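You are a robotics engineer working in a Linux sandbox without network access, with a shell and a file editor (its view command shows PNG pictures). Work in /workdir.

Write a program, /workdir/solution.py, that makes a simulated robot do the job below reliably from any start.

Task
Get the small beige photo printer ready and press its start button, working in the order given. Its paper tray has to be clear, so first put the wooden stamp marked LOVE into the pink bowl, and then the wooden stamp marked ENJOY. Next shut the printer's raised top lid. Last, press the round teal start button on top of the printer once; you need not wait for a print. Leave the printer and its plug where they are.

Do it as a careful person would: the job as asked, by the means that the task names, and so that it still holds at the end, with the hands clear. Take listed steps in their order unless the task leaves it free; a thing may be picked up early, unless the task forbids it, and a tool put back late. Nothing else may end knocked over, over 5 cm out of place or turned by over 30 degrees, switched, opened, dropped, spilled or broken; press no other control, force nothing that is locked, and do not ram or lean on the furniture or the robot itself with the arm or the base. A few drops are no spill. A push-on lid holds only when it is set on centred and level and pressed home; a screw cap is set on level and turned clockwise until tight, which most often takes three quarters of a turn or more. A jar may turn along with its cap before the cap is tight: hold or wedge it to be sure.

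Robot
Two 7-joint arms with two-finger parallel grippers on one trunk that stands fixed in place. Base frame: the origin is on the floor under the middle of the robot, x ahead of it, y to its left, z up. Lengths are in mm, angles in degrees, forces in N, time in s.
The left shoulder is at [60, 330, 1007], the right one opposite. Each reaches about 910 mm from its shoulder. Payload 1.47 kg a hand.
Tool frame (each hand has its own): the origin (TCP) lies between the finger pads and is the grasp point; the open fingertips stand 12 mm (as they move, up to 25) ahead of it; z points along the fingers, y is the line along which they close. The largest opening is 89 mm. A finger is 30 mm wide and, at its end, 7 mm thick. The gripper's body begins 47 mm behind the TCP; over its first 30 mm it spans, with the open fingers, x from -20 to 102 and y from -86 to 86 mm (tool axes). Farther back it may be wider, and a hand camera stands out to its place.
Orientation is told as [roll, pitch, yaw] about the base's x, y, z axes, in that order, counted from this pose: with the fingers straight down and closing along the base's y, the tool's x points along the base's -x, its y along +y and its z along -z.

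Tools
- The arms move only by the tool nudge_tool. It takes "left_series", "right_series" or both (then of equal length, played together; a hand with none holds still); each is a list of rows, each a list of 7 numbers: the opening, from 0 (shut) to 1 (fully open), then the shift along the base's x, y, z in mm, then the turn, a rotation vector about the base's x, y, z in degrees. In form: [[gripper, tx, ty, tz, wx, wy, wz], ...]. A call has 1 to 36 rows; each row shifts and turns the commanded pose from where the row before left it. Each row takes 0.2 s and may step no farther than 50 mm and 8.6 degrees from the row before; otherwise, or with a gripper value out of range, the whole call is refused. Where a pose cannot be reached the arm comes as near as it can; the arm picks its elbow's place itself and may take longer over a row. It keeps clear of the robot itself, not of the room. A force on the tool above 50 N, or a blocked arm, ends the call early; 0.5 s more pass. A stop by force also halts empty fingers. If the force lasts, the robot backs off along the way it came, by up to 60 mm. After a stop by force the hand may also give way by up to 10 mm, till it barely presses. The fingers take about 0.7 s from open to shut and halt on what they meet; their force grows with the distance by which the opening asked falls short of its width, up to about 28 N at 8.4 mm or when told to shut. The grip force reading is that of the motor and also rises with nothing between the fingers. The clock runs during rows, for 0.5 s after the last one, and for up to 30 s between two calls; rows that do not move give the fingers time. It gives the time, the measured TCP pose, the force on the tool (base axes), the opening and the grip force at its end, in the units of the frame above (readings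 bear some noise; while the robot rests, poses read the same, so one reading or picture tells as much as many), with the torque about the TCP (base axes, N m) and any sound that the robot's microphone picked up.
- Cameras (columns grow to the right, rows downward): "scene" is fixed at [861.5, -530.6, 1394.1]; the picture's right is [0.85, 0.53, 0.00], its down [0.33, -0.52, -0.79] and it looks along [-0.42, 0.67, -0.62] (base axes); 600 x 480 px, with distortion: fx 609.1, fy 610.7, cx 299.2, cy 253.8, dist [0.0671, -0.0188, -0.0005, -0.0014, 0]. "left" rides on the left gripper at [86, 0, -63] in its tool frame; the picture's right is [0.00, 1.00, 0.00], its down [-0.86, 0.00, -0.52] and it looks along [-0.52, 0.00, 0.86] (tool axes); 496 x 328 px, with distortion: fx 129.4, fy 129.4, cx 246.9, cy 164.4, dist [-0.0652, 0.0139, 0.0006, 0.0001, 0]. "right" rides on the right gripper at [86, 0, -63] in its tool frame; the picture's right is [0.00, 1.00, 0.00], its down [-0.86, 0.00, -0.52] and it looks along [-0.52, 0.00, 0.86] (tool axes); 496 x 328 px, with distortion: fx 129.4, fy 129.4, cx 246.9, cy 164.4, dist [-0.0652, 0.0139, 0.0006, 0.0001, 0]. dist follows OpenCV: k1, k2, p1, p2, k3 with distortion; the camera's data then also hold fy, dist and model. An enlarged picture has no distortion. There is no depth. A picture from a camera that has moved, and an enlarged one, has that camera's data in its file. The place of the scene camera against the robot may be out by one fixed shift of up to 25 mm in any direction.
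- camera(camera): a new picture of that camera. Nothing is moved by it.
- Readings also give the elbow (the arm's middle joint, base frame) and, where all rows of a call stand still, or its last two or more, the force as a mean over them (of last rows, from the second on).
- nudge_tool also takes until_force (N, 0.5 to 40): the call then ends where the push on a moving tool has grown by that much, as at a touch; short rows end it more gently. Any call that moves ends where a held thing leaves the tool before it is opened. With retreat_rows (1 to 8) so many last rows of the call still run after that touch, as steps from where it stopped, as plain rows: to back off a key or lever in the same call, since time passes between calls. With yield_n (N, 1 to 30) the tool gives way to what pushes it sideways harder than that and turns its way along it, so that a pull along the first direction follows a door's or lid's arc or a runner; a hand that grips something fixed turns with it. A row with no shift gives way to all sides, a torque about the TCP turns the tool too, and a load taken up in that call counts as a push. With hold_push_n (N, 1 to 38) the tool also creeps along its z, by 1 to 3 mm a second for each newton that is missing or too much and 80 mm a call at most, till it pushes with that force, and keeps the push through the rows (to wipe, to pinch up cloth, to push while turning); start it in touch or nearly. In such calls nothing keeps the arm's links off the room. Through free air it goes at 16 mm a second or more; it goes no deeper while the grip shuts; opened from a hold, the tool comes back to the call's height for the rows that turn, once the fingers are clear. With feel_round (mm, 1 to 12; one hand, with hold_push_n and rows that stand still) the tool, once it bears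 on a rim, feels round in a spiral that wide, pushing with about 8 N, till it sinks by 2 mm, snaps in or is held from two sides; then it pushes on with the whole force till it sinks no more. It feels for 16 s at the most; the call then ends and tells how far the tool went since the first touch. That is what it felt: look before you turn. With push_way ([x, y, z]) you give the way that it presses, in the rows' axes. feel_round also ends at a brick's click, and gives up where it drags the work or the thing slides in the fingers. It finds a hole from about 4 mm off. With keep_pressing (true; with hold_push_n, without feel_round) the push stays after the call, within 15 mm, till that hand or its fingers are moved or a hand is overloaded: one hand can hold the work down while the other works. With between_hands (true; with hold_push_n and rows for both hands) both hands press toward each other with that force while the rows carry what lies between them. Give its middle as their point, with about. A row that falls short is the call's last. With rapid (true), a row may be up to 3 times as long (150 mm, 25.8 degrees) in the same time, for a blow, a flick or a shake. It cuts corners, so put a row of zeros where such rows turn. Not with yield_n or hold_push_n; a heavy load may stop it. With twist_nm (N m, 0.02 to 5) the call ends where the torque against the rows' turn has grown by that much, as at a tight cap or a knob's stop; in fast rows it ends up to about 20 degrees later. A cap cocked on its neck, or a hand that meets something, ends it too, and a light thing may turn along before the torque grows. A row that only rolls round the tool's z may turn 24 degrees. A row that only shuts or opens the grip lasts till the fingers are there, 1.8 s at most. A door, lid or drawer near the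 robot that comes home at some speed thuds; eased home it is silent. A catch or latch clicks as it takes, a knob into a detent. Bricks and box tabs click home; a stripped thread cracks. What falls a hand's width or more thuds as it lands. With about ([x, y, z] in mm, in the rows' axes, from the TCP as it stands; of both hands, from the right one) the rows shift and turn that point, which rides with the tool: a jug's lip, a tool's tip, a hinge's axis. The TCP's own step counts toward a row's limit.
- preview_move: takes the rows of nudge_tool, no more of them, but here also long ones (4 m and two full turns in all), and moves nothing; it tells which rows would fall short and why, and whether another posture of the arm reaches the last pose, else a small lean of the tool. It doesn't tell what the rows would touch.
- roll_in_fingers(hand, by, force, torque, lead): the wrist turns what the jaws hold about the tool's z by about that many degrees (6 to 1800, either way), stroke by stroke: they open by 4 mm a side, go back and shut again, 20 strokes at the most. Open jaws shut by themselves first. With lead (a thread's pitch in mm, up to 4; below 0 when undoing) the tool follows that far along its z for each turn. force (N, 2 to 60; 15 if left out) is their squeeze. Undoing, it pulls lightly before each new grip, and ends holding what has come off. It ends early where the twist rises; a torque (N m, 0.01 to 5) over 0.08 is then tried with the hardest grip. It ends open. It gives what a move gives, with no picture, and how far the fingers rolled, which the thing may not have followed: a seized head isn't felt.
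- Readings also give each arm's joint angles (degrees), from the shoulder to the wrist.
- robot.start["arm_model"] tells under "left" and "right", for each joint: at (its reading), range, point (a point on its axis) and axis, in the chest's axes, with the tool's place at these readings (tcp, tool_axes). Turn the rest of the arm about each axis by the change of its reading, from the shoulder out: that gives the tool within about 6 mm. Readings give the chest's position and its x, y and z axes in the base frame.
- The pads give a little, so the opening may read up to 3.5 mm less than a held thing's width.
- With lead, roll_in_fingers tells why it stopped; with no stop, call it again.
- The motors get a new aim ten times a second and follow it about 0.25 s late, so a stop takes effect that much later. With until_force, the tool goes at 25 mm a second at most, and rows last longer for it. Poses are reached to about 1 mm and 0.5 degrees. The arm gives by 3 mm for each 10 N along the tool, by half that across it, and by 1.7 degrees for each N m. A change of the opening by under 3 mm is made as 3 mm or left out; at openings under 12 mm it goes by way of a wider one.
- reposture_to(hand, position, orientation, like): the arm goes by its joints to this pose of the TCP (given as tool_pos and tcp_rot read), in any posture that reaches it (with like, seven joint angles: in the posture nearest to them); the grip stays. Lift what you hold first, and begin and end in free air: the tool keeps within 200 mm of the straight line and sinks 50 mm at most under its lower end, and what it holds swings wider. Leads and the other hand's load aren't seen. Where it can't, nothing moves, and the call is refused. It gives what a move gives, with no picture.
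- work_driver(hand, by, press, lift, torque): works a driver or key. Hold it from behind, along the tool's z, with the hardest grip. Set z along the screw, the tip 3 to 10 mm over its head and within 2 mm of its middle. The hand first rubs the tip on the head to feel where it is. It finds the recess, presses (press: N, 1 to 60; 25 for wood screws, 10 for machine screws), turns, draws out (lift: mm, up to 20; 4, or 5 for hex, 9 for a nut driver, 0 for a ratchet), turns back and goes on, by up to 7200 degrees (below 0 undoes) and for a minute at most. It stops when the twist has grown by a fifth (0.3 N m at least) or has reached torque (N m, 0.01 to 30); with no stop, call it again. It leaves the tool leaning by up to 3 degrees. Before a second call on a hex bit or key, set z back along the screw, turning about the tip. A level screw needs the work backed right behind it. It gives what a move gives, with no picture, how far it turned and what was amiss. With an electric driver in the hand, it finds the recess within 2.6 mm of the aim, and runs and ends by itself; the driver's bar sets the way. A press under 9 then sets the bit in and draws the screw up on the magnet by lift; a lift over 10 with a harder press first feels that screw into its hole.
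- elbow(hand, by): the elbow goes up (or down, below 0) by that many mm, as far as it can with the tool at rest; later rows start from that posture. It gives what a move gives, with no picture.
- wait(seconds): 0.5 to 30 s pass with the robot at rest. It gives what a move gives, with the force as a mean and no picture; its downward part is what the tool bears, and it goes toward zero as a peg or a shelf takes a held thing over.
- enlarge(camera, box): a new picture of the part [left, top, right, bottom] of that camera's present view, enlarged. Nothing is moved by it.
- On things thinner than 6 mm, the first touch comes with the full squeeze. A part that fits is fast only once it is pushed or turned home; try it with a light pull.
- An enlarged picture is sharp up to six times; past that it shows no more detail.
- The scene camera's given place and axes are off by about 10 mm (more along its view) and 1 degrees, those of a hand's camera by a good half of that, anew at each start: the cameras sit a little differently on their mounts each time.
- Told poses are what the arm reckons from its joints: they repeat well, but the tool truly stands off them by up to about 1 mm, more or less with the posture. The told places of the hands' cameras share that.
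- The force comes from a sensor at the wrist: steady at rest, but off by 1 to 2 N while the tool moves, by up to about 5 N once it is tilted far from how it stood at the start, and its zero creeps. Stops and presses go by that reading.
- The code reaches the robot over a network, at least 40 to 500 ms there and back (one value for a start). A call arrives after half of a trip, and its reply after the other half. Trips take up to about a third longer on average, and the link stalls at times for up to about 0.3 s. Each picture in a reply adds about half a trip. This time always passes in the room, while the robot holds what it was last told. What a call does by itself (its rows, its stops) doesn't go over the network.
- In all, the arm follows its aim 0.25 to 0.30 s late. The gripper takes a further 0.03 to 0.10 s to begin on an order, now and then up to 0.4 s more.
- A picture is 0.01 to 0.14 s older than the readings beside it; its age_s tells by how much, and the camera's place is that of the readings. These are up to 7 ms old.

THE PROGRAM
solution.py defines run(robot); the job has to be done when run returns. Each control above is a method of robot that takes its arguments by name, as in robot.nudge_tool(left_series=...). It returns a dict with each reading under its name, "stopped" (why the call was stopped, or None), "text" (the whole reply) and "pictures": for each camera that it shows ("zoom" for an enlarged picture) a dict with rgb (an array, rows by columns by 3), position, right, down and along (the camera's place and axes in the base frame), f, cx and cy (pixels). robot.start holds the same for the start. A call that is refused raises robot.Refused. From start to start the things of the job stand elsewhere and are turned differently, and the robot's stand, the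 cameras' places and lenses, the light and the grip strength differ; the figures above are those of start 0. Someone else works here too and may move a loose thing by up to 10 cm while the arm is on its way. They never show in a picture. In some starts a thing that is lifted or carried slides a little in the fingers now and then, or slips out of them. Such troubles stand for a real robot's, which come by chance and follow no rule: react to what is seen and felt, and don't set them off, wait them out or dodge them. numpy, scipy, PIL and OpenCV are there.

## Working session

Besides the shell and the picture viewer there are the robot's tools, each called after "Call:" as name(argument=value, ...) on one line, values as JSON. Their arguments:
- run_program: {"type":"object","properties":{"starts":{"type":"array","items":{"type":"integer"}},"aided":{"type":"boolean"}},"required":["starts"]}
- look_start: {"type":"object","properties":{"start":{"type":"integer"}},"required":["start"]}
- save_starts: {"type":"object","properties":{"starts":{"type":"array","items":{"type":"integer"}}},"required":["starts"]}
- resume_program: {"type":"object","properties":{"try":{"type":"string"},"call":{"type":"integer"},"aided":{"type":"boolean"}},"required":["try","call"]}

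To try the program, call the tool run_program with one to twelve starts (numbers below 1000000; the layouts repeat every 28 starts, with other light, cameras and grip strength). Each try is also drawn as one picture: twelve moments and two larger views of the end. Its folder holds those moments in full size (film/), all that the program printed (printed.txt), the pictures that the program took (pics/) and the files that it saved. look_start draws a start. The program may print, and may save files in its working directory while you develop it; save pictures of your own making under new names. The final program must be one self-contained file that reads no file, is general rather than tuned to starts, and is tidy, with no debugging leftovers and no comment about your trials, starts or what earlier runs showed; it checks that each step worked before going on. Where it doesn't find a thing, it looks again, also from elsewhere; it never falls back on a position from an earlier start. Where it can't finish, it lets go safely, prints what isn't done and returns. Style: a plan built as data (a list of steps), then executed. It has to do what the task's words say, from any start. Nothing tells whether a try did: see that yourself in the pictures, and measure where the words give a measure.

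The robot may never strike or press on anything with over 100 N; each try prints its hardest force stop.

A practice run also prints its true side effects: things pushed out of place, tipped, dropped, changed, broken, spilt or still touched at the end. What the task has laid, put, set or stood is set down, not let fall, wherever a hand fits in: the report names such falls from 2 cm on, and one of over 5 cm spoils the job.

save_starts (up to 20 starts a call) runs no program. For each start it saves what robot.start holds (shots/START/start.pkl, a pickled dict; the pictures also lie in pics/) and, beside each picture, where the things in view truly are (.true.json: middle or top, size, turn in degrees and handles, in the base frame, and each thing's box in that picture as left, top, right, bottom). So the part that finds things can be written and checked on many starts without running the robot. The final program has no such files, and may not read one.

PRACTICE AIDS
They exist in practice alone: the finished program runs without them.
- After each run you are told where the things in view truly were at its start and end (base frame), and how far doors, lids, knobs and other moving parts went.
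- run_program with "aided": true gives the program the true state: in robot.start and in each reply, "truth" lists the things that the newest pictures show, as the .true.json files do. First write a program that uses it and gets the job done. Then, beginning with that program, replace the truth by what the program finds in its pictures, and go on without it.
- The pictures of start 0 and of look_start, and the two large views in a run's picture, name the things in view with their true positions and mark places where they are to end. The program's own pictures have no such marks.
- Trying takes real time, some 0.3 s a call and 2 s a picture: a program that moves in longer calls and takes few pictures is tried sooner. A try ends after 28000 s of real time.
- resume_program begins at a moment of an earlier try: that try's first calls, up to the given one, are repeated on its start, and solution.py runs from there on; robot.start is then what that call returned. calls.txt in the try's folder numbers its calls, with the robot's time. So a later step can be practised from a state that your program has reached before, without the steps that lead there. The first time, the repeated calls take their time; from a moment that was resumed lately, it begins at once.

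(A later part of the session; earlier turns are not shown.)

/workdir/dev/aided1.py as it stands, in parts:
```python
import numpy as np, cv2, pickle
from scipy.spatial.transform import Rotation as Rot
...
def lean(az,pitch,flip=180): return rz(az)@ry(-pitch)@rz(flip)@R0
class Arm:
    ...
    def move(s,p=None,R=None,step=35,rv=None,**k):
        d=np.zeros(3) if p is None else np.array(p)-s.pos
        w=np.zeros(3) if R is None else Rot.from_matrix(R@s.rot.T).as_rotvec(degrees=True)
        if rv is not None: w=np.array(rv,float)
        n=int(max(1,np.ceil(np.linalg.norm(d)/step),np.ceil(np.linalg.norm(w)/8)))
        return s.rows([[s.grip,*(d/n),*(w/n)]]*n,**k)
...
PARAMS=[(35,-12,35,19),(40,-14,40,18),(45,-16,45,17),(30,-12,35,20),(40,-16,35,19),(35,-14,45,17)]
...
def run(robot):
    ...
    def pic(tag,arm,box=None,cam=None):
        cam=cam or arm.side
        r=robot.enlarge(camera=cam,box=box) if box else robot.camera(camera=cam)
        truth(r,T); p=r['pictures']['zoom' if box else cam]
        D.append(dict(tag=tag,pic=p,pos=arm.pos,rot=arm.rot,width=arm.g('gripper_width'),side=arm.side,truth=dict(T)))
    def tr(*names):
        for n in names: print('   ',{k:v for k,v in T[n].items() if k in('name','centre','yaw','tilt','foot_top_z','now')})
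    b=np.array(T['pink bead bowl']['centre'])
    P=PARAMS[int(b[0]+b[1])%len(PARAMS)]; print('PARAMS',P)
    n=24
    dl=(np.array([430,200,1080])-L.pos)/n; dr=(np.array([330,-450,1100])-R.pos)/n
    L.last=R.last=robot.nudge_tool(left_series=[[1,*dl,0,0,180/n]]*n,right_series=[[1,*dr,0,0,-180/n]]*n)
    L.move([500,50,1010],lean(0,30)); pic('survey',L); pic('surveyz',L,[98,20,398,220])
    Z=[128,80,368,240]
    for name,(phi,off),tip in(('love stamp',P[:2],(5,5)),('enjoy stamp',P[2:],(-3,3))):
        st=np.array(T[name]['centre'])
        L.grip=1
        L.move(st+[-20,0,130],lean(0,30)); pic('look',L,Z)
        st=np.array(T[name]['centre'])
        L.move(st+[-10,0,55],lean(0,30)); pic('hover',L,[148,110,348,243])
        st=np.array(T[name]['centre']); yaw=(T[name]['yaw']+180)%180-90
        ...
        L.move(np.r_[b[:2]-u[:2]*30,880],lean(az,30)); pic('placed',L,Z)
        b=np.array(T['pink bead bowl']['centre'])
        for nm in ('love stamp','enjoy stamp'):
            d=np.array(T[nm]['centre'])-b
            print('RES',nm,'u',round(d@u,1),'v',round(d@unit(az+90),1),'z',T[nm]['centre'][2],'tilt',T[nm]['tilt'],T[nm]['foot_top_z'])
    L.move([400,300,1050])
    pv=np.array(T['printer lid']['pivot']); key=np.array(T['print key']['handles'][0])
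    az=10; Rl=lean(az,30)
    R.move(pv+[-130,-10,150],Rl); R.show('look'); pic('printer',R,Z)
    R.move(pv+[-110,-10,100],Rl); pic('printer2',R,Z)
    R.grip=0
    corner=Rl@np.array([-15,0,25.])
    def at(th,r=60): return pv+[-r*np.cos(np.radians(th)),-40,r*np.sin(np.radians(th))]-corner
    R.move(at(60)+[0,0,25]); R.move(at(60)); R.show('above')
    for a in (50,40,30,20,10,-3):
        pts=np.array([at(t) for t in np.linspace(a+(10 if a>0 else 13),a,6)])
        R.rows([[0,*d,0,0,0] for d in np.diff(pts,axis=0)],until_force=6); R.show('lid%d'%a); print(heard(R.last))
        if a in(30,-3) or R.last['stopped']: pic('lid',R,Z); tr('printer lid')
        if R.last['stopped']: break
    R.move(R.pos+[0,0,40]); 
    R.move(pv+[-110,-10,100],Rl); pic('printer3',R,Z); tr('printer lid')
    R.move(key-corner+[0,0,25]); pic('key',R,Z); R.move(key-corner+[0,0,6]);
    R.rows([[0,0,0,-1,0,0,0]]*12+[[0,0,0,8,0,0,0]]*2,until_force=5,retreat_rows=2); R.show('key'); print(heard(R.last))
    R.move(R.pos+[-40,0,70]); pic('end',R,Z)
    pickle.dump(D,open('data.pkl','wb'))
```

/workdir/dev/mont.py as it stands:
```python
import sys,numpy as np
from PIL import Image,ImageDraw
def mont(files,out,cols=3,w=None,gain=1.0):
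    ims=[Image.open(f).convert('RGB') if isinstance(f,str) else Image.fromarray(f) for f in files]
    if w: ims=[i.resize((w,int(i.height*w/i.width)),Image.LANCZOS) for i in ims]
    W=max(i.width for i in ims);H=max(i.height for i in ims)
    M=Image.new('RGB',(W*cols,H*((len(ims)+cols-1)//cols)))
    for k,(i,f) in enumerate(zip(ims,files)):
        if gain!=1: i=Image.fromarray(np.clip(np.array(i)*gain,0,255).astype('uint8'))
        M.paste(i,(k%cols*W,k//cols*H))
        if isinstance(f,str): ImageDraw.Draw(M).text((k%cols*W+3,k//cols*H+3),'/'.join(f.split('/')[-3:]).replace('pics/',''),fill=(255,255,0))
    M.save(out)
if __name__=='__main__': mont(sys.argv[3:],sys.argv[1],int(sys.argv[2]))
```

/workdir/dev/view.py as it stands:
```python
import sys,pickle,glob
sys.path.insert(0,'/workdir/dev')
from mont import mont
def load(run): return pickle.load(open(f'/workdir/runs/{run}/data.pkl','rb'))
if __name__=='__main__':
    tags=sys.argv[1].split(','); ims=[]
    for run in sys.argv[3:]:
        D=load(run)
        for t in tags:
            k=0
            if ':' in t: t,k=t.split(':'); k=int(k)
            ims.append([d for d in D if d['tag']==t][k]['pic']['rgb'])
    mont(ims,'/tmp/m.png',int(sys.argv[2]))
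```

View /tmp/m.png

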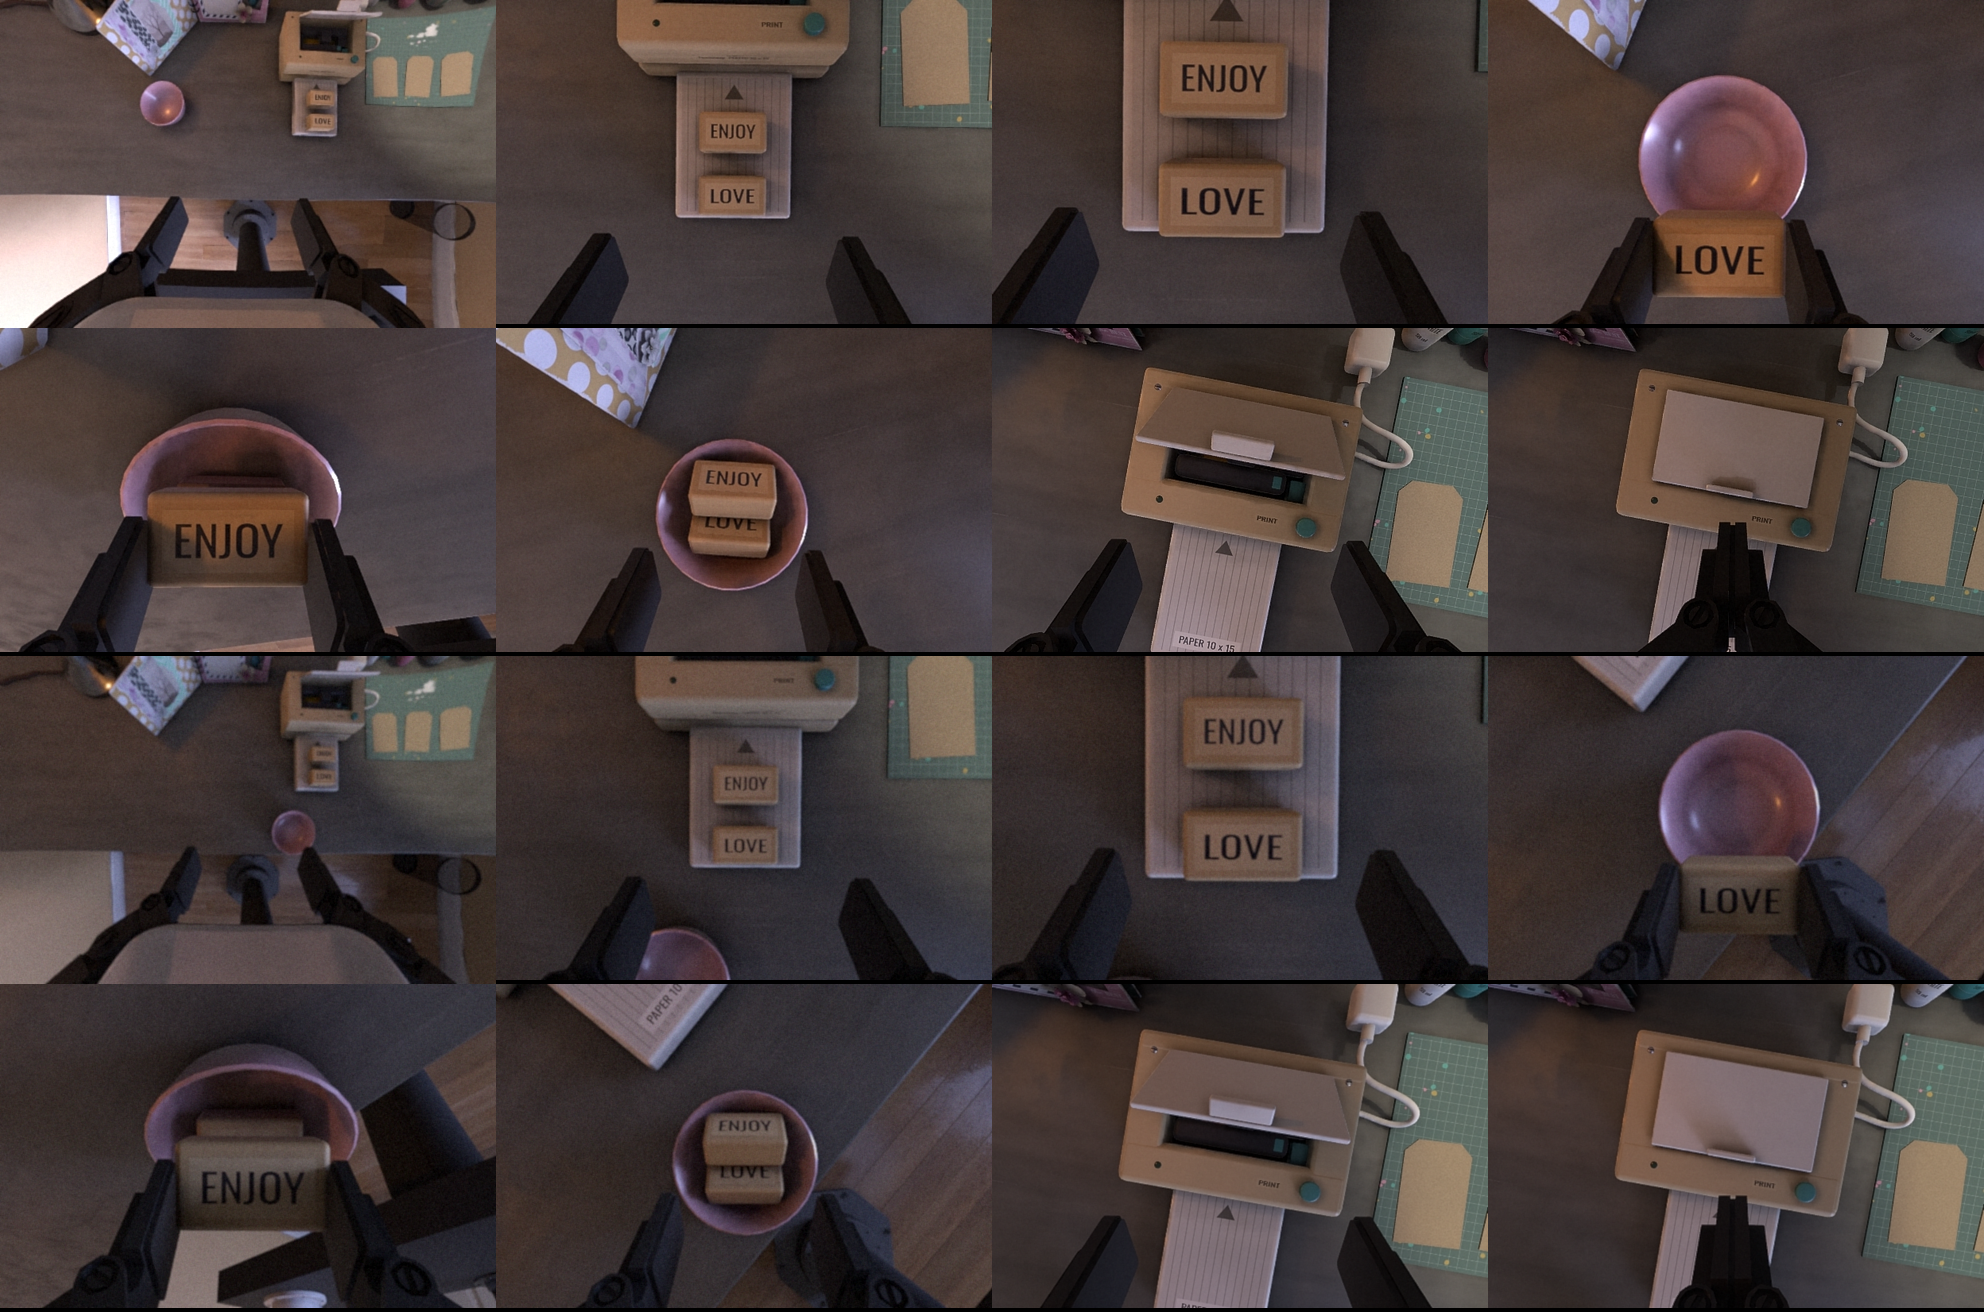

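```bash
cd /workdir; python3 - <<'E'
s=open('dev/aided1.py').read()
s=s.replace("import numpy as np, cv2, pickle","import numpy as np, cv2, pickle, builtins\ndef print(*a):\n    with open('log.txt','a') as f: builtins.print(*a,file=f)")
s=s.replace("P=PARAMS[int(b[0]+b[1])%len(PARAMS)]","P=(40,-15,38,18)")
s=s.replace("L.move([500,50,1010],lean(0,30)); pic('survey',L);","pic('cal0',L,[138,150,358,294]); pic('cal0',R,[138,150,358,294]); L.move([500,50,1010],lean(0,30)); pic('cal1',L,[138,150,358,294]); pic('survey',L);")
s=s.replace("pic('printer',R,Z)","pic('printer',R,Z); pic('cal1',R,[138,150,358,294])")
s=s.replace("pickle.dump(D,open('data.pkl','wb'))","""pickle.dump(D,open('data.pkl','wb'))
    for nm in('love stamp','enjoy stamp','pink bead bowl','print key'):
        ps=[(d['tag'],d['truth'][nm]['centre'],d['truth'][nm].get('yaw')) for d in D]
        for a,b_ in zip(ps,ps[1:]):
            if np.linalg.norm(np.subtract(a[1],b_[1]))>8 and (nm[0]=='p' or b_[0] not in('held','bowl','over','touch')): builtins.print(nm,a,b_)
    builtins.print([round(d['width']) for d in D if d['tag'] in('held','bowl','over','touch')])""")
open('solution.py','w').write(s); open('dev/aided2.py','w').write(s)
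E
```

```text
(no output)
```

Call:
run_program(starts=[7,8,9,10,11,12,13,14,15,16,17,18], aided=true)

```text
start 7: the program ran to its end; ended at 99 s after 70 calls; force stops 0; side effects: none; picture: runs/006_start7/film.png
truly, at the start (base frame, mm): love stamp middle [640.0, -30.0, 799.0], turned -90.0 degrees; pink bead bowl middle [550.0, 329.0, 780.0], turned 136.0 degrees; enjoy stamp middle [695.0, -30.0, 799.0], turned -90.0 degrees; printer lid middle [839.0, -30.0, 859.0], turned to 44.7 degrees (shut 0.0, open 100.0); print key middle [776.0, -92.0, 831.0], slid to -0.0 (shut 0.0, open 3.0)
truly, at the end (base frame, mm): love stamp middle [537.0, 331.0, 784.0], turned -98.0 degrees; pink bead bowl middle [553.0, 329.0, 780.0], turned 138.0 degrees; enjoy stamp middle [569.0, 327.0, 793.0], turned -96.0 degrees; printer lid middle [827.0, -30.0, 832.0], turned to -0.0 degrees (shut 0.0, open 100.0); print key middle [776.0, -92.0, 831.0], slid to -0.0 (shut 0.0, open 3.0); ink ribbon cassette middle [829.0, -30.0, 814.0], turned -90.0 degrees; photo printer middle [749.0, -30.0, 794.0], turned -90.0 degrees; photo printer cord middle [872.0, -156.0, 781.0]; blank chipboard tag middle [788.0, -240.0, 764.0], turned -87.0 degrees; photo printer plug middle [950.0, -130.0, 781.0], turned -90.0 degrees; lid middle [996.0, -190.0, 856.0], turned -112.0 degrees; blank chipboard tag middle [792.0, -335.0, 764.0], turned -92.0 degrees; white paint bottle middle [996.0, -190.0, 810.0], turned -112.0 degrees; craft mat middle [830.0, -335.0, 761.0], turned -90.0 degrees; lid middle [1012.0, -236.0, 856.0], turned -80.0 degrees; lid middle [990.0, -282.0, 856.0], turned -59.0 degrees
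truly, parts that move: printer lid turns from 0 (shut) to 100 (open) degrees: 44.7 at the start, -0 to 44.7 on the way, -0 at the end; print key slides from 0 (shut) to 3 (open) mm: -0 at the start, -0 to -0 on the way, -0 at the end; pink page turns from 0 (shut) to 186 (open) degrees: 10.6 at the start, 10.6 to 10.6 on the way, 10.6 at the end; album cover turns from 0 (shut) to 194 (open) degrees: 139.3 at the start, 139.3 to 139.3 on the way, 139.3 at the end; lamp button slides from 0 (shut) to 4 (open) mm: -0 at the start, -0 to -0 on the way, -0 at the end; teal page turns from 0 (shut) to 182 (open) degrees: 6.8 at the start, 6.8 to 6.8 on the way, 6.8 at the end; gold dotted page turns from 0 (shut) to 178 (open) degrees: 3.2 at the start, 3.2 to 3.2 on the way, 3.2 at the end
[58, 58, 58, 58, 58, 58, 58, 58]

start 8: the program ran to its end; ended at 88 s after 70 calls; force stops 0; side effects: none; picture: runs/006_start8/film.png
truly, at the start (base frame, mm): love stamp middle [640.0, -80.0, 799.0], turned -90.0 degrees; pink bead bowl middle [596.0, 185.0, 780.0], turned 113.0 degrees; enjoy stamp middle [695.0, -80.0, 799.0], turned -90.0 degrees; printer lid middle [839.0, -80.0, 859.0], turned to 44.7 degrees (shut 0.0, open 100.0); print key middle [776.0, -142.0, 831.0], slid to -0.0 (shut 0.0, open 3.0); blank chipboard tag middle [788.0, -290.0, 764.0], turned -87.0 degrees; blank chipboard tag middle [792.0, -385.0, 764.0], turned -92.0 degrees
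truly, at the end (base frame, mm): love stamp middle [586.0, 190.0, 784.0], turned -117.0 degrees; pink bead bowl middle [599.0, 183.0, 780.0], turned 111.0 degrees; enjoy stamp middle [613.0, 176.0, 794.0], turned -118.0 degrees; printer lid middle [827.0, -80.0, 832.0], turned to -0.0 degrees (shut 0.0, open 100.0); print key middle [776.0, -142.0, 831.0], slid to -0.0 (shut 0.0, open 3.0); ink ribbon cassette middle [829.0, -80.0, 814.0], turned -90.0 degrees; photo printer middle [748.0, -80.0, 794.0], turned -90.0 degrees; photo printer cord middle [872.0, -206.0, 781.0]; blank chipboard tag middle [788.0, -290.0, 764.0], turned -87.0 degrees; photo printer plug middle [950.0, -180.0, 781.0], turned -90.0 degrees; lid middle [996.0, -240.0, 856.0], turned -112.0 degrees; blank chipboard tag middle [792.0, -385.0, 764.0], turned -92.0 degrees; white paint bottle middle [996.0, -240.0, 810.0], turned -112.0 degrees; craft mat middle [830.0, -385.0, 761.0], turned -90.0 degrees; lid middle [1012.0, -286.0, 856.0], turned -80.0 degrees; lid middle [990.0, -332.0, 856.0], turned -59.0 degrees
truly, parts that move: printer lid turns from 0 (shut) to 100 (open) degrees: 44.7 at the start, -0 to 44.7 on the way, -0 at the end; print key slides from 0 (shut) to 3 (open) mm: -0 at the start, -0 to -0 on the way, -0 at the end; pink page turns from 0 (shut) to 186 (open) degrees: 10.6 at the start, 10.6 to 10.6 on the way, 10.6 at the end; teal page turns from 0 (shut) to 182 (open) degrees: 6.8 at the start, 6.8 to 6.8 on the way, 6.8 at the end; gold dotted page turns from 0 (shut) to 178 (open) degrees: 3.2 at the start, 3.2 to 3.2 on the way, 3.2 at the end; album cover turns from 0 (shut) to 194 (open) degrees: 139.3 at the start, 139.3 to 139.3 on the way, 139.3 at the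 end; lamp button slides from 0 (shut) to 4 (open) mm: -0 at the start, -0 to -0 on the way, -0 at the end
[58, 58, 58, 58, 58, 58, 58, 58]

start 9: the program ran to its end; ended at 102 s after 70 calls; force stops 0; side effects: none; picture: runs/006_start9/film.png
truly, at the start (base frame, mm): love stamp middle [590.0, -130.0, 799.0], turned -90.0 degrees; pink bead bowl middle [529.0, 57.0, 780.0], turned 124.0 degrees; enjoy stamp middle [645.0, -130.0, 799.0], turned -90.0 degrees; printer lid middle [789.0, -130.0, 859.0], turned to 44.7 degrees (shut 0.0, open 100.0); print key middle [726.0, -192.0, 831.0], slid to -0.0 (shut 0.0, open 3.0); photo printer middle [698.0, -130.0, 794.0], turned -90.0 degrees; ink ribbon cassette middle [779.0, -130.0, 814.0], turned -90.0 degrees; blank chipboard tag middle [738.0, -340.0, 764.0], turned -87.0 degrees
truly, at the end (base frame, mm): love stamp middle [517.0, 67.0, 784.0], turned -131.0 degrees; pink bead bowl middle [529.0, 57.0, 780.0], turned 124.0 degrees; enjoy stamp middle [542.0, 46.0, 793.0], turned -132.0 degrees; printer lid middle [777.0, -130.0, 832.0], turned to -0.0 degrees (shut 0.0, open 100.0); print key middle [726.0, -192.0, 831.0], slid to -0.0 (shut 0.0, open 3.0); ink ribbon cassette middle [779.0, -130.0, 814.0], turned -90.0 degrees; photo printer middle [698.0, -130.0, 794.0], turned -90.0 degrees; photo printer cord middle [822.0, -256.0, 781.0]; blank chipboard tag middle [738.0, -340.0, 764.0], turned -87.0 degrees; photo printer plug middle [900.0, -230.0, 781.0], turned -90.0 degrees; lid middle [946.0, -290.0, 856.0], turned -112.0 degrees; blank chipboard tag middle [742.0, -435.0, 764.0], turned -92.0 degrees; white paint bottle middle [946.0, -290.0, 810.0], turned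 -112.0 degrees; craft mat middle [780.0, -435.0, 761.0], turned -90.0 degrees; lid middle [962.0, -336.0, 856.0], turned -80.0 degrees; lid middle [940.0, -382.0, 856.0], turned -59.0 degrees
truly, parts that move: printer lid turns from 0 (shut) to 100 (open) degrees: 44.7 at the start, -0 to 44.7 on the way, -0 at the end; print key slides from 0 (shut) to 3 (open) mm: -0 at the start, -0 to -0 on the way, -0 at the end; album cover turns from 0 (shut) to 194 (open) degrees: 139.3 at the start, 139.3 to 139.3 on the way, 139.3 at the end; pink page turns from 0 (shut) to 186 (open) degrees: 10.6 at the start, 10.6 to 10.6 on the way, 10.6 at the end; teal page turns from 0 (shut) to 182 (open) degrees: 6.8 at the start, 6.8 to 6.8 on the way, 6.8 at the end; gold dotted page turns from 0 (shut) to 178 (open) degrees: 3.2 at the start, 3.2 to 3.2 on the way, 3.2 at the end
enjoy stamp ('look', [645.0, -130.0, 799.0], -90.0) ('hover', [600.0, -129.0, 799.0], -85.0)
[58, 58, 58, 58, 58, 58, 58, 58]

start 10: the program ran to its end; ended at 111 s after 70 calls; force stops 0; side effects: none; picture: runs/006_start10/film.png
truly, at the start (base frame, mm): love stamp middle [640.0, -80.0, 799.0], turned -90.0 degrees; pink bead bowl middle [538.0, 126.0, 780.0], turned 27.0 degrees; enjoy stamp middle [695.0, -80.0, 799.0], turned -90.0 degrees; printer lid middle [839.0, -80.0, 859.0], turned to 44.7 degrees (shut 0.0, open 100.0); print key middle [776.0, -142.0, 831.0], slid to -0.0 (shut 0.0, open 3.0)
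truly, at the end (base frame, mm): love stamp middle [527.0, 134.0, 784.0], turned -123.0 degrees; pink bead bowl middle [539.0, 125.0, 780.0], turned 28.0 degrees; enjoy stamp middle [554.0, 116.0, 794.0], turned -123.0 degrees; printer lid middle [827.0, -80.0, 832.0], turned to -0.0 degrees (shut 0.0, open 100.0); print key middle [776.0, -142.0, 831.0], slid to -0.0 (shut 0.0, open 3.0); ink ribbon cassette middle [829.0, -80.0, 814.0], turned -90.0 degrees; photo printer middle [748.0, -80.0, 794.0], turned -90.0 degrees; photo printer cord middle [872.0, -206.0, 781.0]; blank chipboard tag middle [788.0, -290.0, 764.0], turned -87.0 degrees; photo printer plug middle [950.0, -180.0, 781.0], turned -90.0 degrees; lid middle [996.0, -240.0, 856.0], turned -112.0 degrees; blank chipboard tag middle [792.0, -385.0, 764.0], turned -92.0 degrees; white paint bottle middle [996.0, -240.0, 810.0], turned -112.0 degrees; craft mat middle [830.0, -385.0, 761.0], turned -90.0 degrees; lid middle [1012.0, -286.0, 856.0], turned -80.0 degrees; lid middle [990.0, -332.0, 856.0], turned -59.0 degrees
truly, parts that move: printer lid turns from 0 (shut) to 100 (open) degrees: 44.7 at the start, -0 to 44.7 on the way, -0 at the end; print key slides from 0 (shut) to 3 (open) mm: -0 at the start, -0 to -0 on the way, -0 at the end; pink page turns from 0 (shut) to 186 (open) degrees: 10.6 at the start, 10.6 to 10.6 on the way, 10.6 at the end; teal page turns from 0 (shut) to 182 (open) degrees: 6.8 at the start, 6.8 to 6.8 on the way, 6.8 at the end; gold dotted page turns from 0 (shut) to 178 (open) degrees: 3.2 at the start, 3.2 to 3.2 on the way, 3.2 at the end; album cover turns from 0 (shut) to 194 (open) degrees: 139.3 at the start, 139.3 to 139.3 on the way, 139.3 at the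 end
[58, 58, 58, 58, 58, 58, 58, 58]

start 11: the program ran to its end; ended at 93 s after 70 calls; force stops 0; side effects: none; picture: runs/006_start11/film.png
truly, at the start (base frame, mm): love stamp middle [590.0, -30.0, 799.0], turned -90.0 degrees; pink bead bowl middle [562.0, 143.0, 780.0], turned 85.0 degrees; enjoy stamp middle [645.0, -30.0, 799.0], turned -90.0 degrees; printer lid middle [789.0, -30.0, 859.0], turned to 44.7 degrees (shut 0.0, open 100.0); print key middle [726.0, -92.0, 831.0], slid to -0.0 (shut 0.0, open 3.0); blank chipboard tag middle [742.0, -335.0, 764.0], turned -92.0 degrees; blank chipboard tag middle [738.0, -240.0, 764.0], turned -87.0 degrees; blank chipboard tag middle [746.0, -430.0, 764.0], turned -85.0 degrees; craft mat middle [780.0, -335.0, 761.0], turned -90.0 degrees; photo printer cord middle [822.0, -156.0, 781.0]; lid middle [940.0, -282.0, 856.0], turned -59.0 degrees; photo printer middle [699.0, -30.0, 794.0], turned -90.0 degrees; ink ribbon cassette middle [779.0, -30.0, 814.0], turned -90.0 degrees; sponge middle [705.0, -635.0, 776.0]; lid middle [946.0, -190.0, 856.0], turned -112.0 degrees; pink paint bottle middle [940.0, -282.0, 810.0], turned -59.0 degrees
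truly, at the end (base frame, mm): love stamp middle [552.0, 152.0, 784.0], turned -122.0 degrees; pink bead bowl middle [564.0, 144.0, 780.0], turned 84.0 degrees; enjoy stamp middle [579.0, 136.0, 793.0], turned -121.0 degrees; printer lid middle [777.0, -30.0, 832.0], turned to -0.0 degrees (shut 0.0, open 100.0); print key middle [726.0, -92.0, 831.0], slid to -0.0 (shut 0.0, open 3.0); ink ribbon cassette middle [779.0, -30.0, 814.0], turned -90.0 degrees; photo printer middle [699.0, -30.0, 794.0], turned -90.0 degrees; photo printer cord middle [822.0, -156.0, 781.0]; blank chipboard tag middle [738.0, -240.0, 764.0], turned -87.0 degrees; photo printer plug middle [900.0, -130.0, 781.0], turned -90.0 degrees; lid middle [946.0, -190.0, 856.0], turned -112.0 degrees; blank chipboard tag middle [742.0, -335.0, 764.0], turned -92.0 degrees; white paint bottle middle [946.0, -190.0, 810.0], turned -112.0 degrees; craft mat middle [780.0, -335.0, 761.0], turned -90.0 degrees; lid middle [962.0, -236.0, 856.0], turned -80.0 degrees; lid middle [940.0, -282.0, 856.0], turned -59.0 degrees
truly, parts that move: printer lid turns from 0 (shut) to 100 (open) degrees: 44.7 at the start, -0 to 44.7 on the way, -0 at the end; print key slides from 0 (shut) to 3 (open) mm: -0 at the start, -0 to -0 on the way, -0 at the end; pink page turns from 0 (shut) to 186 (open) degrees: 10.6 at the start, 10.6 to 10.6 on the way, 10.6 at the end; teal page turns from 0 (shut) to 182 (open) degrees: 6.8 at the start, 6.8 to 6.8 on the way, 6.8 at the end; gold dotted page turns from 0 (shut) to 178 (open) degrees: 3.2 at the start, 3.2 to 3.2 on the way, 3.2 at the end; album cover turns from 0 (shut) to 194 (open) degrees: 139.3 at the start, 139.3 to 139.3 on the way, 139.3 at the end
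[58, 58, 58, 58, 58, 58, 58, 58]

start 12: the program ran to its end; ended at 100 s after 70 calls; force stops 0; side effects: none; picture: runs/006_start12/film.png
truly, at the start (base frame, mm): love stamp middle [640.0, -80.0, 799.0], turned -90.0 degrees; pink bead bowl middle [664.0, 90.0, 780.0], turned -4.0 degrees; enjoy stamp middle [695.0, -80.0, 799.0], turned -90.0 degrees; printer lid middle [839.0, -80.0, 859.0], turned to 44.7 degrees (shut 0.0, open 100.0); print key middle [776.0, -142.0, 831.0], slid to -0.0 (shut 0.0, open 3.0)
truly, at the end (base frame, mm): love stamp middle [652.0, 97.0, 784.0], turned -121.0 degrees; pink bead bowl middle [664.0, 90.0, 780.0], turned -5.0 degrees; enjoy stamp middle [678.0, 81.0, 795.0], turned -121.0 degrees; printer lid middle [827.0, -80.0, 832.0], turned to -0.0 degrees (shut 0.0, open 100.0); print key middle [776.0, -142.0, 831.0], slid to -0.0 (shut 0.0, open 3.0); ink ribbon cassette middle [829.0, -80.0, 814.0], turned -90.0 degrees; photo printer middle [748.0, -80.0, 794.0], turned -90.0 degrees; photo printer cord middle [872.0, -206.0, 781.0]; blank chipboard tag middle [788.0, -290.0, 764.0], turned -87.0 degrees; photo printer plug middle [950.0, -180.0, 781.0], turned -90.0 degrees; lid middle [996.0, -240.0, 856.0], turned -112.0 degrees; blank chipboard tag middle [792.0, -385.0, 764.0], turned -92.0 degrees; white paint bottle middle [996.0, -240.0, 810.0], turned -112.0 degrees; craft mat middle [830.0, -385.0, 761.0], turned -90.0 degrees; lid middle [1012.0, -286.0, 856.0], turned -80.0 degrees; journal card middle [937.0, 101.0, 848.0], turned -86.0 degrees
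truly, parts that move: printer lid turns from 0 (shut) to 100 (open) degrees: 44.7 at the start, -0 to 44.7 on the way, -0 at the end; print key slides from 0 (shut) to 3 (open) mm: -0 at the start, -0 to -0 on the way, -0 at the end; pink page turns from 0 (shut) to 186 (open) degrees: 10.6 at the start, 10.6 to 10.6 on the way, 10.6 at the end; teal page turns from 0 (shut) to 182 (open) degrees: 6.8 at the start, 6.8 to 6.8 on the way, 6.8 at the end; gold dotted page turns from 0 (shut) to 178 (open) degrees: 3.2 at the start, 3.2 to 3.2 on the way, 3.2 at the end; album cover turns from 0 (shut) to 194 (open) degrees: 139.3 at the start, 139.3 to 139.3 on the way, 139.3 at the end
[58, 58, 58, 58, 58, 58, 58, 58]

start 13: the program ran to its end; ended at 93 s after 70 calls; force stops 0; side effects: none; picture: runs/006_start13/film.png
truly, at the start (base frame, mm): love stamp middle [640.0, -80.0, 799.0], turned -90.0 degrees; pink bead bowl middle [601.0, 305.0, 780.0], turned 89.0 degrees; enjoy stamp middle [695.0, -80.0, 799.0], turned -90.0 degrees; printer lid middle [839.0, -80.0, 859.0], turned to 44.7 degrees (shut 0.0, open 100.0); print key middle [776.0, -142.0, 831.0], slid to -0.0 (shut 0.0, open 3.0)
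truly, at the end (base frame, mm): love stamp middle [587.0, 308.0, 784.0], turned -103.0 degrees; pink bead bowl middle [601.0, 305.0, 780.0], turned 89.0 degrees; enjoy stamp middle [617.0, 301.0, 795.0], turned -103.0 degrees; printer lid middle [827.0, -80.0, 832.0], turned to -0.0 degrees (shut 0.0, open 100.0); print key middle [776.0, -142.0, 831.0], slid to -0.0 (shut 0.0, open 3.0); ink ribbon cassette middle [829.0, -80.0, 814.0], turned -90.0 degrees; photo printer middle [749.0, -80.0, 794.0], turned -90.0 degrees; photo printer cord middle [872.0, -206.0, 781.0]; blank chipboard tag middle [788.0, -290.0, 764.0], turned -87.0 degrees; photo printer plug middle [950.0, -180.0, 781.0], turned -90.0 degrees; lid middle [996.0, -240.0, 856.0], turned -112.0 degrees; blank chipboard tag middle [792.0, -385.0, 764.0], turned -92.0 degrees; white paint bottle middle [996.0, -240.0, 810.0], turned -112.0 degrees; craft mat middle [830.0, -385.0, 761.0], turned -90.0 degrees; lid middle [1012.0, -286.0, 856.0], turned -80.0 degrees; lid middle [990.0, -332.0, 856.0], turned -59.0 degrees
truly, parts that move: printer lid turns from 0 (shut) to 100 (open) degrees: 44.7 at the start, -0 to 44.7 on the way, -0 at the end; print key slides from 0 (shut) to 3 (open) mm: -0 at the start, -0 to -0 on the way, -0 at the end; pink page turns from 0 (shut) to 186 (open) degrees: 10.6 at the start, 10.6 to 10.6 on the way, 10.6 at the end; teal page turns from 0 (shut) to 182 (open) degrees: 6.8 at the start, 6.8 to 6.8 on the way, 6.8 at the end; gold dotted page turns from 0 (shut) to 178 (open) degrees: 3.2 at the start, 3.2 to 3.2 on the way, 3.2 at the end; album cover turns from 0 (shut) to 194 (open) degrees: 139.3 at the start, 139.3 to 139.3 on the way, 139.3 at the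 end; lamp button slides from 0 (shut) to 4 (open) mm: -0 at the start, -0 to -0 on the way, -0 at the end
[58, 58, 58, 58, 58, 58, 58, 58]

start 14: the program ran to its end; ended at 86 s after 70 calls; force stops 0; side effects: none; picture: runs/006_start14/film.png
truly, at the start (base frame, mm): love stamp middle [640.0, -80.0, 799.0], turned -90.0 degrees; pink bead bowl middle [512.0, 186.0, 780.0], turned -127.0 degrees; enjoy stamp middle [695.0, -80.0, 799.0], turned -90.0 degrees; printer lid middle [839.0, -80.0, 859.0], turned to 44.7 degrees (shut 0.0, open 100.0); print key middle [776.0, -142.0, 831.0], slid to -0.0 (shut 0.0, open 3.0)
truly, at the end (base frame, mm): love stamp middle [500.0, 192.0, 784.0], turned -118.0 degrees; pink bead bowl middle [512.0, 186.0, 780.0], turned -127.0 degrees; enjoy stamp middle [526.0, 179.0, 795.0], turned -118.0 degrees; printer lid middle [827.0, -80.0, 832.0], turned to -0.0 degrees (shut 0.0, open 100.0); print key middle [776.0, -142.0, 831.0], slid to -0.0 (shut 0.0, open 3.0); ink ribbon cassette middle [829.0, -80.0, 814.0], turned -90.0 degrees; photo printer middle [748.0, -80.0, 794.0], turned -90.0 degrees; photo printer cord middle [872.0, -206.0, 781.0]; blank chipboard tag middle [788.0, -290.0, 764.0], turned -87.0 degrees; photo printer plug middle [950.0, -180.0, 781.0], turned -90.0 degrees; lid middle [996.0, -240.0, 856.0], turned -112.0 degrees; blank chipboard tag middle [792.0, -385.0, 764.0], turned -92.0 degrees; white paint bottle middle [996.0, -240.0, 810.0], turned -112.0 degrees; craft mat middle [830.0, -385.0, 761.0], turned -90.0 degrees; lid middle [1012.0, -286.0, 856.0], turned -80.0 degrees; journal card middle [937.0, 101.0, 848.0], turned -86.0 degrees
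truly, parts that move: printer lid turns from 0 (shut) to 100 (open) degrees: 44.7 at the start, -0 to 44.7 on the way, -0 at the end; print key slides from 0 (shut) to 3 (open) mm: -0 at the start, -0 to -0 on the way, -0 at the end; pink page turns from 0 (shut) to 186 (open) degrees: 10.6 at the start, 10.6 to 10.6 on the way, 10.6 at the end; teal page turns from 0 (shut) to 182 (open) degrees: 6.8 at the start, 6.8 to 6.8 on the way, 6.8 at the end; gold dotted page turns from 0 (shut) to 178 (open) degrees: 3.2 at the start, 3.2 to 3.2 on the way, 3.2 at the end; album cover turns from 0 (shut) to 194 (open) degrees: 139.3 at the start, 139.3 to 139.3 on the way, 139.3 at the end
[58, 58, 58, 58, 58, 58, 58, 58]

start 15: the program ran to its end; ended at 99 s after 70 calls; force stops 0; side effects: none; picture: runs/006_start15/film.png
truly, at the start (base frame, mm): love stamp middle [640.0, -130.0, 799.0], turned -90.0 degrees; pink bead bowl middle [647.0, 220.0, 780.0], turned 126.0 degrees; enjoy stamp middle [695.0, -130.0, 799.0], turned -90.0 degrees; printer lid middle [839.0, -130.0, 859.0], turned to 44.7 degrees (shut 0.0, open 100.0); print key middle [776.0, -192.0, 831.0], slid to -0.0 (shut 0.0, open 3.0)
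truly, at the end (base frame, mm): love stamp middle [632.0, 223.0, 784.0], turned -111.0 degrees; pink bead bowl middle [645.0, 218.0, 780.0], turned 124.0 degrees; enjoy stamp middle [661.0, 211.0, 794.0], turned -112.0 degrees; printer lid middle [827.0, -130.0, 832.0], turned to -0.0 degrees (shut 0.0, open 100.0); print key middle [776.0, -192.0, 831.0], slid to -0.0 (shut 0.0, open 3.0); ink ribbon cassette middle [829.0, -130.0, 814.0], turned -90.0 degrees; photo printer middle [748.0, -130.0, 794.0], turned -90.0 degrees; photo printer cord middle [872.0, -256.0, 781.0]; blank chipboard tag middle [788.0, -340.0, 764.0], turned -87.0 degrees; photo printer plug middle [950.0, -230.0, 781.0], turned -90.0 degrees; lid middle [996.0, -290.0, 856.0], turned -112.0 degrees; blank chipboard tag middle [792.0, -435.0, 764.0], turned -92.0 degrees; white paint bottle middle [996.0, -290.0, 810.0], turned -112.0 degrees; craft mat middle [830.0, -435.0, 761.0], turned -90.0 degrees; lid middle [1012.0, -336.0, 856.0], turned -80.0 degrees; lid middle [990.0, -382.0, 856.0], turned -59.0 degrees
truly, parts that move: printer lid turns from 0 (shut) to 100 (open) degrees: 44.7 at the start, -0 to 44.7 on the way, -0 at the end; print key slides from 0 (shut) to 3 (open) mm: -0 at the start, -0 to -0 on the way, -0 at the end; album cover turns from 0 (shut) to 194 (open) degrees: 139.3 at the start, 139.3 to 139.3 on the way, 139.3 at the end; pink page turns from 0 (shut) to 186 (open) degrees: 10.6 at the start, 10.6 to 10.6 on the way, 10.6 at the end; teal page turns from 0 (shut) to 182 (open) degrees: 6.8 at the start, 6.8 to 6.8 on the way, 6.8 at the end; gold dotted page turns from 0 (shut) to 178 (open) degrees: 3.2 at the start, 3.2 to 3.2 on the way, 3.2 at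 the end; lamp button slides from 0 (shut) to 4 (open) mm: -0 at the start, -0 to -0 on the way, -0 at the end
[58, 58, 58, 58, 58, 58, 58, 58]

start 16: the program ran to its end; ended at 103 s after 70 calls; force stops 0; side effects: none; picture: runs/006_start16/film.png
truly, at the start (base frame, mm): love stamp middle [640.0, -80.0, 799.0], turned -90.0 degrees; pink bead bowl middle [498.0, 27.0, 780.0], turned 9.0 degrees; enjoy stamp middle [695.0, -80.0, 799.0], turned -90.0 degrees; printer lid middle [839.0, -80.0, 859.0], turned to 44.7 degrees (shut 0.0, open 100.0); print key middle [776.0, -142.0, 831.0], slid to -0.0 (shut 0.0, open 3.0)
truly, at the end (base frame, mm): love stamp middle [488.0, 37.0, 784.0], turned -134.0 degrees; pink bead bowl middle [498.0, 27.0, 780.0], turned 9.0 degrees; enjoy stamp middle [509.0, 16.0, 794.0], turned -134.0 degrees; printer lid middle [827.0, -80.0, 832.0], turned to -0.0 degrees (shut 0.0, open 100.0); print key middle [776.0, -142.0, 831.0], slid to -0.0 (shut 0.0, open 3.0); ink ribbon cassette middle [829.0, -80.0, 814.0], turned -90.0 degrees; photo printer middle [748.0, -80.0, 794.0], turned -90.0 degrees; photo printer cord middle [872.0, -206.0, 781.0]; blank chipboard tag middle [788.0, -290.0, 764.0], turned -87.0 degrees; photo printer plug middle [950.0, -180.0, 781.0], turned -90.0 degrees; lid middle [996.0, -240.0, 856.0], turned -112.0 degrees; blank chipboard tag middle [792.0, -385.0, 764.0], turned -92.0 degrees; white paint bottle middle [996.0, -240.0, 810.0], turned -112.0 degrees; craft mat middle [830.0, -385.0, 761.0], turned -90.0 degrees; lid middle [1012.0, -286.0, 856.0], turned -80.0 degrees; lid middle [990.0, -332.0, 856.0], turned -59.0 degrees
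truly, parts that move: printer lid turns from 0 (shut) to 100 (open) degrees: 44.7 at the start, -0 to 44.7 on the way, -0 at the end; print key slides from 0 (shut) to 3 (open) mm: -0 at the start, -0 to -0 on the way, -0 at the end; pink page turns from 0 (shut) to 186 (open) degrees: 10.6 at the start, 10.6 to 10.6 on the way, 10.6 at the end; teal page turns from 0 (shut) to 182 (open) degrees: 6.8 at the start, 6.8 to 6.8 on the way, 6.8 at the end; gold dotted page turns from 0 (shut) to 178 (open) degrees: 3.2 at the start, 3.2 to 3.2 on the way, 3.2 at the end; album cover turns from 0 (shut) to 194 (open) degrees: 139.3 at the start, 139.3 to 139.3 on the way, 139.3 at the end
enjoy stamp ('look', [695.0, -80.0, 799.0], -90.0) ('hover', [725.0, -84.0, 799.0], -85.0)
[58, 58, 58, 58, 58, 58, 58, 58]

start 17: the program ran to its end; ended at 88 s after 70 calls; force stops 0; side effects: none; picture: runs/006_start17/film.png
truly, at the start (base frame, mm): love stamp middle [640.0, -30.0, 799.0], turned -90.0 degrees; pink bead bowl middle [601.0, 320.0, 780.0], turned 82.0 degrees; enjoy stamp middle [695.0, -30.0, 799.0], turned -90.0 degrees; printer lid middle [839.0, -30.0, 859.0], turned to 44.7 degrees (shut 0.0, open 100.0); print key middle [776.0, -92.0, 831.0], slid to -0.0 (shut 0.0, open 3.0)
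truly, at the end (base frame, mm): love stamp middle [591.0, 323.0, 784.0], turned -100.0 degrees; pink bead bowl middle [606.0, 320.0, 780.0], turned 82.0 degrees; enjoy stamp middle [623.0, 316.0, 794.0], turned -100.0 degrees; printer lid middle [827.0, -30.0, 832.0], turned to -0.0 degrees (shut 0.0, open 100.0); print key middle [776.0, -92.0, 831.0], slid to -0.0 (shut 0.0, open 3.0); ink ribbon cassette middle [829.0, -30.0, 814.0], turned -90.0 degrees; photo printer middle [749.0, -30.0, 794.0], turned -90.0 degrees; photo printer cord middle [872.0, -156.0, 781.0]; blank chipboard tag middle [788.0, -240.0, 764.0], turned -87.0 degrees; photo printer plug middle [950.0, -130.0, 781.0], turned -90.0 degrees; lid middle [996.0, -190.0, 856.0], turned -112.0 degrees; blank chipboard tag middle [792.0, -335.0, 764.0], turned -92.0 degrees; white paint bottle middle [996.0, -190.0, 810.0], turned -112.0 degrees; craft mat middle [830.0, -335.0, 761.0], turned -90.0 degrees; lid middle [1012.0, -236.0, 856.0], turned -80.0 degrees; lid middle [990.0, -282.0, 856.0], turned -59.0 degrees
truly, parts that move: printer lid turns from 0 (shut) to 100 (open) degrees: 44.7 at the start, -0 to 44.7 on the way, -0 at the end; print key slides from 0 (shut) to 3 (open) mm: -0 at the start, -0 to -0 on the way, -0 at the end; pink page turns from 0 (shut) to 186 (open) degrees: 10.6 at the start, 10.6 to 10.6 on the way, 10.6 at the end; teal page turns from 0 (shut) to 182 (open) degrees: 6.8 at the start, 6.8 to 6.8 on the way, 6.8 at the end; gold dotted page turns from 0 (shut) to 178 (open) degrees: 3.2 at the start, 3.2 to 3.2 on the way, 3.2 at the end; album cover turns from 0 (shut) to 194 (open) degrees: 139.3 at the start, 139.3 to 139.3 on the way, 139.3 at the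 end; lamp button slides from 0 (shut) to 4 (open) mm: -0 at the start, -0 to -0 on the way, -0 at the end
[58, 58, 58, 58, 58, 58, 58, 58]

start 18: the program ran to its end; ended at 85 s after 70 calls; force stops 0; side effects: none; picture: runs/006_start18/film.png
truly, at the start (base frame, mm): love stamp middle [590.0, -80.0, 799.0], turned -90.0 degrees; pink bead bowl middle [458.0, 35.0, 780.0], turned 59.0 degrees; enjoy stamp middle [645.0, -80.0, 799.0], turned -90.0 degrees; printer lid middle [789.0, -80.0, 859.0], turned to 44.7 degrees (shut 0.0, open 100.0); print key middle [726.0, -142.0, 831.0], slid to -0.0 (shut 0.0, open 3.0)
truly, at the end (base frame, mm): love stamp middle [448.0, 45.0, 784.0], turned -136.0 degrees; pink bead bowl middle [458.0, 35.0, 780.0], turned 58.0 degrees; enjoy stamp middle [469.0, 23.0, 794.0], turned -136.0 degrees; printer lid middle [777.0, -80.0, 832.0], turned to -0.0 degrees (shut 0.0, open 100.0); print key middle [726.0, -142.0, 831.0], slid to -0.0 (shut 0.0, open 3.0); ink ribbon cassette middle [779.0, -80.0, 814.0], turned -90.0 degrees; photo printer middle [698.0, -80.0, 794.0], turned -90.0 degrees; photo printer cord middle [822.0, -206.0, 781.0]; blank chipboard tag middle [738.0, -290.0, 764.0], turned -87.0 degrees; photo printer plug middle [900.0, -180.0, 781.0], turned -90.0 degrees; lid middle [946.0, -240.0, 856.0], turned -112.0 degrees; blank chipboard tag middle [742.0, -385.0, 764.0], turned -92.0 degrees; white paint bottle middle [946.0, -240.0, 810.0], turned -112.0 degrees; craft mat middle [780.0, -385.0, 761.0], turned -90.0 degrees; lid middle [962.0, -286.0, 856.0], turned -80.0 degrees; lid middle [940.0, -332.0, 856.0], turned -59.0 degrees
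truly, parts that move: printer lid turns from 0 (shut) to 100 (open) degrees: 44.7 at the start, -0 to 44.7 on the way, -0 at the end; print key slides from 0 (shut) to 3 (open) mm: -0 at the start, -0 to -0 on the way, -0 at the end; pink page turns from 0 (shut) to 186 (open) degrees: 10.6 at the start, 10.6 to 10.6 on the way, 10.6 at the end; album cover turns from 0 (shut) to 194 (open) degrees: 139.3 at the start, 139.3 to 139.3 on the way, 139.3 at the end; teal page turns from 0 (shut) to 182 (open) degrees: 6.8 at the start, 6.8 to 6.8 on the way, 6.8 at the end; gold dotted page turns from 0 (shut) to 178 (open) degrees: 3.2 at the start, 3.2 to 3.2 on the way, 3.2 at the end
[58, 58, 58, 58, 58, 58, 58, 58]
```

```bash
cd /workdir
python3 - <<'E'
import sys; sys.path.insert(0,'dev')
from view import *
import numpy as np,cv2
ims=[]
for s in (7,8,9,10,11,12):
    D=load(f'006_start{s}')
    for d in [D[0],D[2]]:
        im=d['pic']['rgb']; ims.append(np.clip((im/255.)**0.6*330,0,255).astype('uint8'))
mont(ims,'/tmp/m.png',4)
print({k:v for k,v in D[2]['pic'].items() if k!='rgb'})
E
```

```text
{'position': array([ 543.4,   49.5, 1107.7]), 'right': array([-0.0011, -1.    , -0.0048]), 'down': array([-0.9998,  0.0011,  0.0202]), 'along': array([-0.0202,  0.0047, -0.9998]), 'f': 270.3, 'cx': 245.5, 'cy': 32.0, 'age_s': 0.091}
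```

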